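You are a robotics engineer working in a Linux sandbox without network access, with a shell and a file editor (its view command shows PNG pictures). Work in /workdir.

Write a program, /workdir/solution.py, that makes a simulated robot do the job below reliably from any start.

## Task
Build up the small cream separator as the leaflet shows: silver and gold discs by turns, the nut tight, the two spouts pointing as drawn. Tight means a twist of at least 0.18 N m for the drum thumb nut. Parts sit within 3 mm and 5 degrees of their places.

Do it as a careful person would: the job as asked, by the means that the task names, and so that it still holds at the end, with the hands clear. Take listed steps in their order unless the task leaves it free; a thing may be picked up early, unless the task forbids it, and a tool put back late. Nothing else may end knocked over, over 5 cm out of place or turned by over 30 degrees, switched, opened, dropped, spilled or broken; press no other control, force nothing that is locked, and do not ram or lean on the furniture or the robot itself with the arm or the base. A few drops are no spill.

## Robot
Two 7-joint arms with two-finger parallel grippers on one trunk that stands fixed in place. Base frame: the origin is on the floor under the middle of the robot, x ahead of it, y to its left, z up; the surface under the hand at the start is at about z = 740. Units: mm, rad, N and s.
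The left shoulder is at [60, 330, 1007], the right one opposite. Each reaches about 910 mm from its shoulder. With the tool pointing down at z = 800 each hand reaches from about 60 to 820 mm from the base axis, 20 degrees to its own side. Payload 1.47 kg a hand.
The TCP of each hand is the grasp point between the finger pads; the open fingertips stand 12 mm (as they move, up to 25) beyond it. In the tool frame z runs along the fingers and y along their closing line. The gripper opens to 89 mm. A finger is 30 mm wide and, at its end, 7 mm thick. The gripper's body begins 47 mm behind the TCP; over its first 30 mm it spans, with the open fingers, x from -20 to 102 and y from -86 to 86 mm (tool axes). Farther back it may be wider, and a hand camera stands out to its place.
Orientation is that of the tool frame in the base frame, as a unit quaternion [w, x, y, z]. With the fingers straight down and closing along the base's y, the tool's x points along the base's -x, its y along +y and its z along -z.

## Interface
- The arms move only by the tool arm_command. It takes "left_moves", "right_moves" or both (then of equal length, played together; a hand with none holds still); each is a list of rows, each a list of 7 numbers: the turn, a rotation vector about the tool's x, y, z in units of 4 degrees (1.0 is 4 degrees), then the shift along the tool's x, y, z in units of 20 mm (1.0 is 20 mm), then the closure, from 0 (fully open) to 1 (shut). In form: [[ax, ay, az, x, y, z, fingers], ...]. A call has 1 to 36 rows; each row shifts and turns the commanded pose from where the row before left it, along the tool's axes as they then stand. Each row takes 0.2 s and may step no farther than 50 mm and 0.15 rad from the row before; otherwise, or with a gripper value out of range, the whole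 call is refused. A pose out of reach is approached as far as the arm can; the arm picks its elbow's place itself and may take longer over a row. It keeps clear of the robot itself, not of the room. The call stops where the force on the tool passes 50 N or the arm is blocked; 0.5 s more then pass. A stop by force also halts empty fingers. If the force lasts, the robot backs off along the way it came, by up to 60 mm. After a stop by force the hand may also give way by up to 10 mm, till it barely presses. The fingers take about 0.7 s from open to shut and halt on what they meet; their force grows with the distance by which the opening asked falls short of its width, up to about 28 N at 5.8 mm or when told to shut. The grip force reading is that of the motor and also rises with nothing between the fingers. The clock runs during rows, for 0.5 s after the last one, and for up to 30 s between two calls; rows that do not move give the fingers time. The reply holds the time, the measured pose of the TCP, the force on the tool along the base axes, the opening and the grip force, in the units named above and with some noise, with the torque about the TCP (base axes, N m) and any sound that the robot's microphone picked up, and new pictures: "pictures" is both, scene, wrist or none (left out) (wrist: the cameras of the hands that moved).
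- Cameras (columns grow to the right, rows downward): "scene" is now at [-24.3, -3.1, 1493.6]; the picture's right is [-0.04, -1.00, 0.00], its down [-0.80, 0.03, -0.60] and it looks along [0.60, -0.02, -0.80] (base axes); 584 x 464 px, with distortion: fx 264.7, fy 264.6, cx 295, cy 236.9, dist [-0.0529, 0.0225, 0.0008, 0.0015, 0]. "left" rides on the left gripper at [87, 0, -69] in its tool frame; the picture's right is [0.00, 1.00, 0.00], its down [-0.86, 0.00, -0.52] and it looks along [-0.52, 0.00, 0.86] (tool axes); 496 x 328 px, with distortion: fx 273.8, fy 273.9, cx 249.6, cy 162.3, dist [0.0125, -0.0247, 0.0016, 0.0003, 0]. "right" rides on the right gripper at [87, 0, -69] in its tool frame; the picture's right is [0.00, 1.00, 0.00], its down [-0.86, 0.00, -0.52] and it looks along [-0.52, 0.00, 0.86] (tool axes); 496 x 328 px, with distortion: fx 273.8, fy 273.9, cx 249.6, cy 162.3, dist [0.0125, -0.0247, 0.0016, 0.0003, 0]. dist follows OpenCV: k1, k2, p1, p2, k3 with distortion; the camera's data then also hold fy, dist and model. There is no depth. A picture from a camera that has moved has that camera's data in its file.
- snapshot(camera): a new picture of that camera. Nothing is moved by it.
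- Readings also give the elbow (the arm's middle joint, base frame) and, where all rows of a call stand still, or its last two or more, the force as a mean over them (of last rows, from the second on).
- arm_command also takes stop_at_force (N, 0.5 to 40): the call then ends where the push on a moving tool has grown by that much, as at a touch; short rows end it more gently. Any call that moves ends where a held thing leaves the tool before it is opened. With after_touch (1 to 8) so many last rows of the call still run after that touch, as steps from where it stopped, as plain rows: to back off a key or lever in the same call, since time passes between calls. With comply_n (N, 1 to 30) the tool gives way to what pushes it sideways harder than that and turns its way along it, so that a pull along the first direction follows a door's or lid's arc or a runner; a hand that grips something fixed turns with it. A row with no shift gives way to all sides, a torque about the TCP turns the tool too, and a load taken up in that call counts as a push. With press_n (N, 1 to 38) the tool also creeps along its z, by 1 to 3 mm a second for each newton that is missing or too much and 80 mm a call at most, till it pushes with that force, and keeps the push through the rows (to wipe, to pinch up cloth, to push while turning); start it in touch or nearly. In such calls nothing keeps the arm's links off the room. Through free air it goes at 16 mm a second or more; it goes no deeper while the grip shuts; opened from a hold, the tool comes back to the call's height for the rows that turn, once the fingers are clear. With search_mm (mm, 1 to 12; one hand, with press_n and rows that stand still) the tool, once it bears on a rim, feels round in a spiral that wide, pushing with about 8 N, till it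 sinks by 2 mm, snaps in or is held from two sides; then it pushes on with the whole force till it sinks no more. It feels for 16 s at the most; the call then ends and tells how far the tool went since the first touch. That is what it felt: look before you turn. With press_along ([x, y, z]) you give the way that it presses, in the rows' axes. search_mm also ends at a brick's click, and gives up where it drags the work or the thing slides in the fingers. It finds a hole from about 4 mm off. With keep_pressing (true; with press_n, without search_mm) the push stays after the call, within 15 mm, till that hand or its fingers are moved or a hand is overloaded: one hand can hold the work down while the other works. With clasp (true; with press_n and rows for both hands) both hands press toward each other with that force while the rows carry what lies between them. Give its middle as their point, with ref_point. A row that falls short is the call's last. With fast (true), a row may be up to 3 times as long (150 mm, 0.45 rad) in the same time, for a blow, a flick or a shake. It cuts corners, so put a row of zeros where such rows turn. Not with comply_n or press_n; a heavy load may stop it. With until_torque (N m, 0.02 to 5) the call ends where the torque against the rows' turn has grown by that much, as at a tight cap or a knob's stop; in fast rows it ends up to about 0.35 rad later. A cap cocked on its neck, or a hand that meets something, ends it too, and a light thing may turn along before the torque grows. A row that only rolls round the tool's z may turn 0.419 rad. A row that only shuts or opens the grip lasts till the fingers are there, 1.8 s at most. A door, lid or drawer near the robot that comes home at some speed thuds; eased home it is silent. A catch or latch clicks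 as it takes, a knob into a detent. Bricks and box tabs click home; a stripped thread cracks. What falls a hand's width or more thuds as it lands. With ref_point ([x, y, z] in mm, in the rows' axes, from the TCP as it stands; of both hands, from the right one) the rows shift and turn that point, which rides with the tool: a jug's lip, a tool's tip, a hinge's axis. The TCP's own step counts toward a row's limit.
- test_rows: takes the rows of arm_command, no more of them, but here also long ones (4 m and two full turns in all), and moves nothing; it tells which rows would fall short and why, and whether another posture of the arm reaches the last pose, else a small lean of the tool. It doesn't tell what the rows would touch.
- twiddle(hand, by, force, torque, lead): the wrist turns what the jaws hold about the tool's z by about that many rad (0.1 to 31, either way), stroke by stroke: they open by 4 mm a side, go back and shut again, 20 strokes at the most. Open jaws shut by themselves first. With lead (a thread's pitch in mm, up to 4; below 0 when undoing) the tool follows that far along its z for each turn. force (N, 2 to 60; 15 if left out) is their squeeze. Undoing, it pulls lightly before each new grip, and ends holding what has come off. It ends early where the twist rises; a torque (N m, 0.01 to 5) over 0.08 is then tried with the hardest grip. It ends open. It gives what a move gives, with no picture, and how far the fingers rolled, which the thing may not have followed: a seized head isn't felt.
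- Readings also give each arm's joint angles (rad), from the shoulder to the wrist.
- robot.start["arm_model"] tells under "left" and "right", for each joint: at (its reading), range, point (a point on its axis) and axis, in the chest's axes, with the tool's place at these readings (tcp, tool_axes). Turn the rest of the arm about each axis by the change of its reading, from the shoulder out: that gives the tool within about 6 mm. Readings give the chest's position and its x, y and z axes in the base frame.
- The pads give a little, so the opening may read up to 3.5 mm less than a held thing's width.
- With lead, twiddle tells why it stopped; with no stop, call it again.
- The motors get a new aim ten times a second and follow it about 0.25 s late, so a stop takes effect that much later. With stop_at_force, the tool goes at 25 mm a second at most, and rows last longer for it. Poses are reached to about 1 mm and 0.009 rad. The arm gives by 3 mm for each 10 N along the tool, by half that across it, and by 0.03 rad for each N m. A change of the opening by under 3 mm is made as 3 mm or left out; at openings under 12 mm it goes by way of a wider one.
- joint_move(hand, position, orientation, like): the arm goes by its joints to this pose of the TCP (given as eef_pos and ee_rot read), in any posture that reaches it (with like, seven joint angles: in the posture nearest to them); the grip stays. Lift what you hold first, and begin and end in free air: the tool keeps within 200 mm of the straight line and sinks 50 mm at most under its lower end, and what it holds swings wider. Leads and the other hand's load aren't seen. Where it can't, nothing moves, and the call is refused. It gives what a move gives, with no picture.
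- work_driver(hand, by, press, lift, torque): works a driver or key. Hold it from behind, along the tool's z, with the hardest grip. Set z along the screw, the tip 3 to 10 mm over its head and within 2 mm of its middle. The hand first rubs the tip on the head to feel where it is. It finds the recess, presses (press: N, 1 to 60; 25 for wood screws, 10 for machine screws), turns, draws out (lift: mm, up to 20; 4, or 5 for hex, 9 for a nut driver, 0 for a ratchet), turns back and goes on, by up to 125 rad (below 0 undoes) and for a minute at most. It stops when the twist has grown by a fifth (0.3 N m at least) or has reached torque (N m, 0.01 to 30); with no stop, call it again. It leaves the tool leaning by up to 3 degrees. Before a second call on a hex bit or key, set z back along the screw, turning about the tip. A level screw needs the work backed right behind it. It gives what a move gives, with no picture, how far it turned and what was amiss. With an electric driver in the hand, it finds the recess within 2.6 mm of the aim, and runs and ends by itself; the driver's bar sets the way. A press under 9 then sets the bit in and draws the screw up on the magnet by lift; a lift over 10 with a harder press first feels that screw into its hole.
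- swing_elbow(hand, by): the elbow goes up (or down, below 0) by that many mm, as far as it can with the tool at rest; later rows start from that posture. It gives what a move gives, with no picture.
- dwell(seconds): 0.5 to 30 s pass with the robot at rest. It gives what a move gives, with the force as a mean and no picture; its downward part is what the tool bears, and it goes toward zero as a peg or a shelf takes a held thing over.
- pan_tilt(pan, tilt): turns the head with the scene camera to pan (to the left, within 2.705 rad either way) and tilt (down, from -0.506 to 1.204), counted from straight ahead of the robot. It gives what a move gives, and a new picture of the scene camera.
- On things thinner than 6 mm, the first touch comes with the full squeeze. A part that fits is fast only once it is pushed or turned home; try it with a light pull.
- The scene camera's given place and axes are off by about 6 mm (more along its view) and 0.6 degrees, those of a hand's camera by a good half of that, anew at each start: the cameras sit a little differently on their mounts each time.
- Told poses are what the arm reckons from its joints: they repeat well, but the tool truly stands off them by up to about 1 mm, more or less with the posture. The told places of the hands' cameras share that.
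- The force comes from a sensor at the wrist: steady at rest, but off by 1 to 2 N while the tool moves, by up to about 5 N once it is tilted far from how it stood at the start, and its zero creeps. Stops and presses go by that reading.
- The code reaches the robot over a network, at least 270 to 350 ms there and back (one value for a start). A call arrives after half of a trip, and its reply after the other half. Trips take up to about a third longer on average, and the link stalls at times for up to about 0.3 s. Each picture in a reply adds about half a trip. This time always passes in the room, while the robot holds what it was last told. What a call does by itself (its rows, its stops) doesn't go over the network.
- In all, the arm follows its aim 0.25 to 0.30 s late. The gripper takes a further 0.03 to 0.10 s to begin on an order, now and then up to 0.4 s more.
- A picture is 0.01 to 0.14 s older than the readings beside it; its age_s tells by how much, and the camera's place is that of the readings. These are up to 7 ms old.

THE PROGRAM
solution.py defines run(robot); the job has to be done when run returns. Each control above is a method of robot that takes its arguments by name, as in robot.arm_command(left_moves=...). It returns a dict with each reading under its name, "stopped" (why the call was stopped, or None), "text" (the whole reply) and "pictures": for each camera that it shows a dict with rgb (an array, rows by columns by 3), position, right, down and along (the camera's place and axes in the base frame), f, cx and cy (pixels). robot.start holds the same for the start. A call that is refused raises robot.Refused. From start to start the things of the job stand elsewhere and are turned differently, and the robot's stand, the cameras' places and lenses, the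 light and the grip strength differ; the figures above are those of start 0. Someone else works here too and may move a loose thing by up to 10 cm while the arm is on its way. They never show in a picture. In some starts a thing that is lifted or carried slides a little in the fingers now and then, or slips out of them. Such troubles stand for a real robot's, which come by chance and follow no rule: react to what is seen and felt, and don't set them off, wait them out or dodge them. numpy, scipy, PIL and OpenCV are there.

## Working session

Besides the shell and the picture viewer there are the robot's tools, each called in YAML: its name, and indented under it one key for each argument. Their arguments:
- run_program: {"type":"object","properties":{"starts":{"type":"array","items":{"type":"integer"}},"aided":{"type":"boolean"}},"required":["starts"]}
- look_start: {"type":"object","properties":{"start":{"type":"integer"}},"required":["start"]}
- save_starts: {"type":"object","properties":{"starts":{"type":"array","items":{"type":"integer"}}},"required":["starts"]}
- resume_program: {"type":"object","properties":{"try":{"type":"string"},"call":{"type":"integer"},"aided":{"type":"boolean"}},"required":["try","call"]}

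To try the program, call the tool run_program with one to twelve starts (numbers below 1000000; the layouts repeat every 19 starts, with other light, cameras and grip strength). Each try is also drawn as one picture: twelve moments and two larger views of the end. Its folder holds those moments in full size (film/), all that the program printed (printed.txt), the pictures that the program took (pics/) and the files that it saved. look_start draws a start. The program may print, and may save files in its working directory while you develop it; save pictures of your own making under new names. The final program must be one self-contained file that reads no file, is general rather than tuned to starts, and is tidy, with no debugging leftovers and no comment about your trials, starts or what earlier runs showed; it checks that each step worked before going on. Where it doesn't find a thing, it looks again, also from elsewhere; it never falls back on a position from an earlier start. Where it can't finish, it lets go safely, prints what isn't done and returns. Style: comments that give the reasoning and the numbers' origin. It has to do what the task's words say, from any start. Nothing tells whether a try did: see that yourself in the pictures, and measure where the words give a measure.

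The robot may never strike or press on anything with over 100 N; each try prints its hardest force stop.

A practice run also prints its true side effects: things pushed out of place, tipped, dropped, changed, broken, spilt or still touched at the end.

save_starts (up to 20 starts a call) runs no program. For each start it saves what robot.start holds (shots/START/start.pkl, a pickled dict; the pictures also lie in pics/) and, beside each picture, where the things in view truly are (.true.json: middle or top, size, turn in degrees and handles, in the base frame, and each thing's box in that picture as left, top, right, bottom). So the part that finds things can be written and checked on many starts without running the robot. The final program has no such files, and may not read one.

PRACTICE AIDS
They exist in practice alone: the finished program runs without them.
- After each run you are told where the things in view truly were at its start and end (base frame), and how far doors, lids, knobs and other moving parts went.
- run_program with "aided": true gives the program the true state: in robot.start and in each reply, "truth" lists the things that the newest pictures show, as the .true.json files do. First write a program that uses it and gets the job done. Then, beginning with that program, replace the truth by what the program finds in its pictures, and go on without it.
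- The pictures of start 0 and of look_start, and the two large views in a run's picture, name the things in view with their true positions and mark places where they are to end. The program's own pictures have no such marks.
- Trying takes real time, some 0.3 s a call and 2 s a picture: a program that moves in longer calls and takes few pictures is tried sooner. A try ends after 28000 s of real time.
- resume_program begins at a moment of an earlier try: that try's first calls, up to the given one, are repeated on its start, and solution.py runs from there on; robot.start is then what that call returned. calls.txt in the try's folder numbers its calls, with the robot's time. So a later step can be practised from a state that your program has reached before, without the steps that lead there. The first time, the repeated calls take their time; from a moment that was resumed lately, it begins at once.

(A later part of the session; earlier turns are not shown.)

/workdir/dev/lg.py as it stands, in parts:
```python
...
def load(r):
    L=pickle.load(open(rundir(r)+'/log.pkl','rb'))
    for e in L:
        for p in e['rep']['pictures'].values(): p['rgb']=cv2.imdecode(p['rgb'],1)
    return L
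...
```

```bash
cd /workdir; cat > dev/steps.py <<'EOF'
import cv2,glob,json,sys,numpy as np
STAND={0:(550,0),1:(500,-100),2:(600,-150),3:(650,-100),4:(550,-150),5:(600,-150),6:(550,-150),7:(600,-100),8:(600,-100),9:(650,-100),10:(500,-100),11:(450,-50),12:(550,-100),13:(500,-100),14:(650,-150),15:(550,0),16:(550,0),17:(550,-50),18:(600,-100)}
rows=[]; N=17; S=72
for d in sorted(sum((glob.glob(f'/workdir/runs/{r}_start*') for r in sys.argv[1:]),[])):
    s=int(d.split('start')[1]); c=np.array(STAND[s%19]); out=[]; last=None
    for f in sorted(glob.glob(d+'/pics/*.json')):
        if 'scene' in f or 'true' in f: continue
        j=json.load(open(f)); p=np.array(j['position']); a=np.array(j['along'])
        Q=p+np.arange(140,240,3.)[:,None]*a
        if ((np.linalg.norm(Q[:,:2]-c,axis=1)<52)&(Q[:,2]>862)).any(): last=f
        elif last: out.append(last); last=None
    if last: out.append(last)
    ims=[cv2.resize(cv2.imread(f[:-5]+'.png')[54:274,138:358],(S,S),interpolation=cv2.INTER_AREA) for f in out[-N:]]
    r=np.hstack([np.zeros((S,S,3),np.uint8)]*(N-len(ims))+ims); cv2.putText(r,str(s),(1,12),0,.45,(0,255,255),1); rows.append(r)
cv2.imwrite('/workdir/tmp/a.png',np.vstack(rows))
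EOF
python3 dev/steps.py 048 049; cat runs/04[89]_start*/printed.txt | sed -E 's/\(stopped in row.*left the tool.*/SLIP/' | sort | uniq -c; grep -l "left the tool" runs/04[89]_start*/printed.txt | wc -l; cmp solution.py runs/049_start168/solution.py && cmp solution.py runs/048_start150/solution.py && echo same
```

```text
     19 The separator is built up.
      2 Trouble: the cream spout does not sit right.
      1 Trouble: the drum base is not where it was.
      3 Trouble: the drum hood is not where it was.
      1 Trouble: the gold disc is not where it was.
      1 Trouble: the milk spout does not sit right.
      9 Trouble: the right hand stopped short SLIP
6
same
```

View /workdir/tmp/a.png

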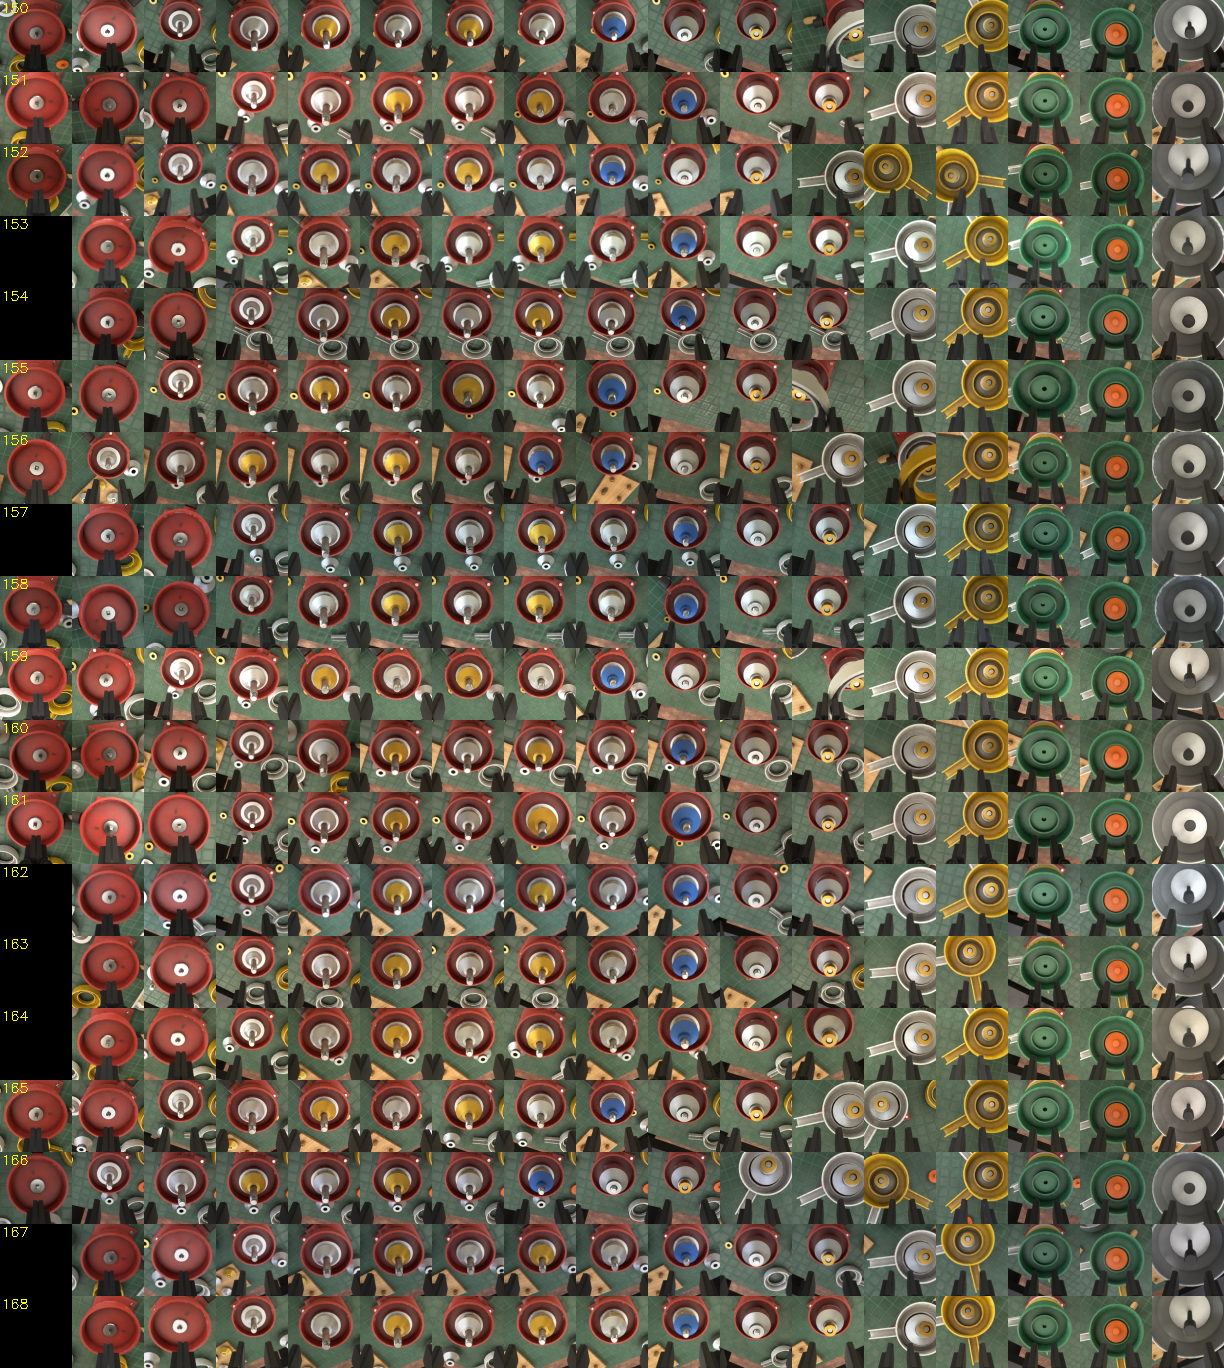

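```bash
cd /workdir; grep -nEi "\b(trial|debug|todo|earlier run|practice|inject|layout|start [0-9]+|dbg|truth)\b|open\(|imwrite|imread" solution.py; grep -n "^import\|^from\|print(" solution.py; python3 -c "import solution; print(callable(solution.run))"; cmp solution.py runs/049_start168/solution.py && echo "unchanged since the last run"
```

```text
403:        def misses(trial, swell=step[5]):
404:            moved = placed(trial)
405:            return np.concatenate([((view.project(moved.world(points + (trial[5] - swell) * outward)) - found)
445:    def placed(trial):
447:            view.remount(trial[:6])
448:        return [stand.shifted(np.r_[trial[6:9] + own, 0, 0]) for own in trial[9:].reshape(-1, 3)]
455:        def misses(trial):
457:                                   for view, body, (points, _, found, normals) in zip(views, placed(trial), sights)])
10:from itertools import product
12:import cv2
13:import numpy as np
14:from scipy import ndimage
15:from scipy.spatial.transform import Rotation
650:def footprint(body):
661:    a, b = footprint(one)[:, None], footprint(other)
996:        found = [footprint(body) for body in bodies if body not in without]
1579:            pieces = footprint(other) + [0, 0, 0, 15] if rimmed else appendages(other)
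2216:                print(f"While clearing the hands: {trouble}.")
2226:                print(f"Trouble: {trouble}.")
2239:    print("Not done: " + ", ".join(NAMES[kind] for kind in left) + "." if left else "The separator is built up.")
True
unchanged since the last run
```

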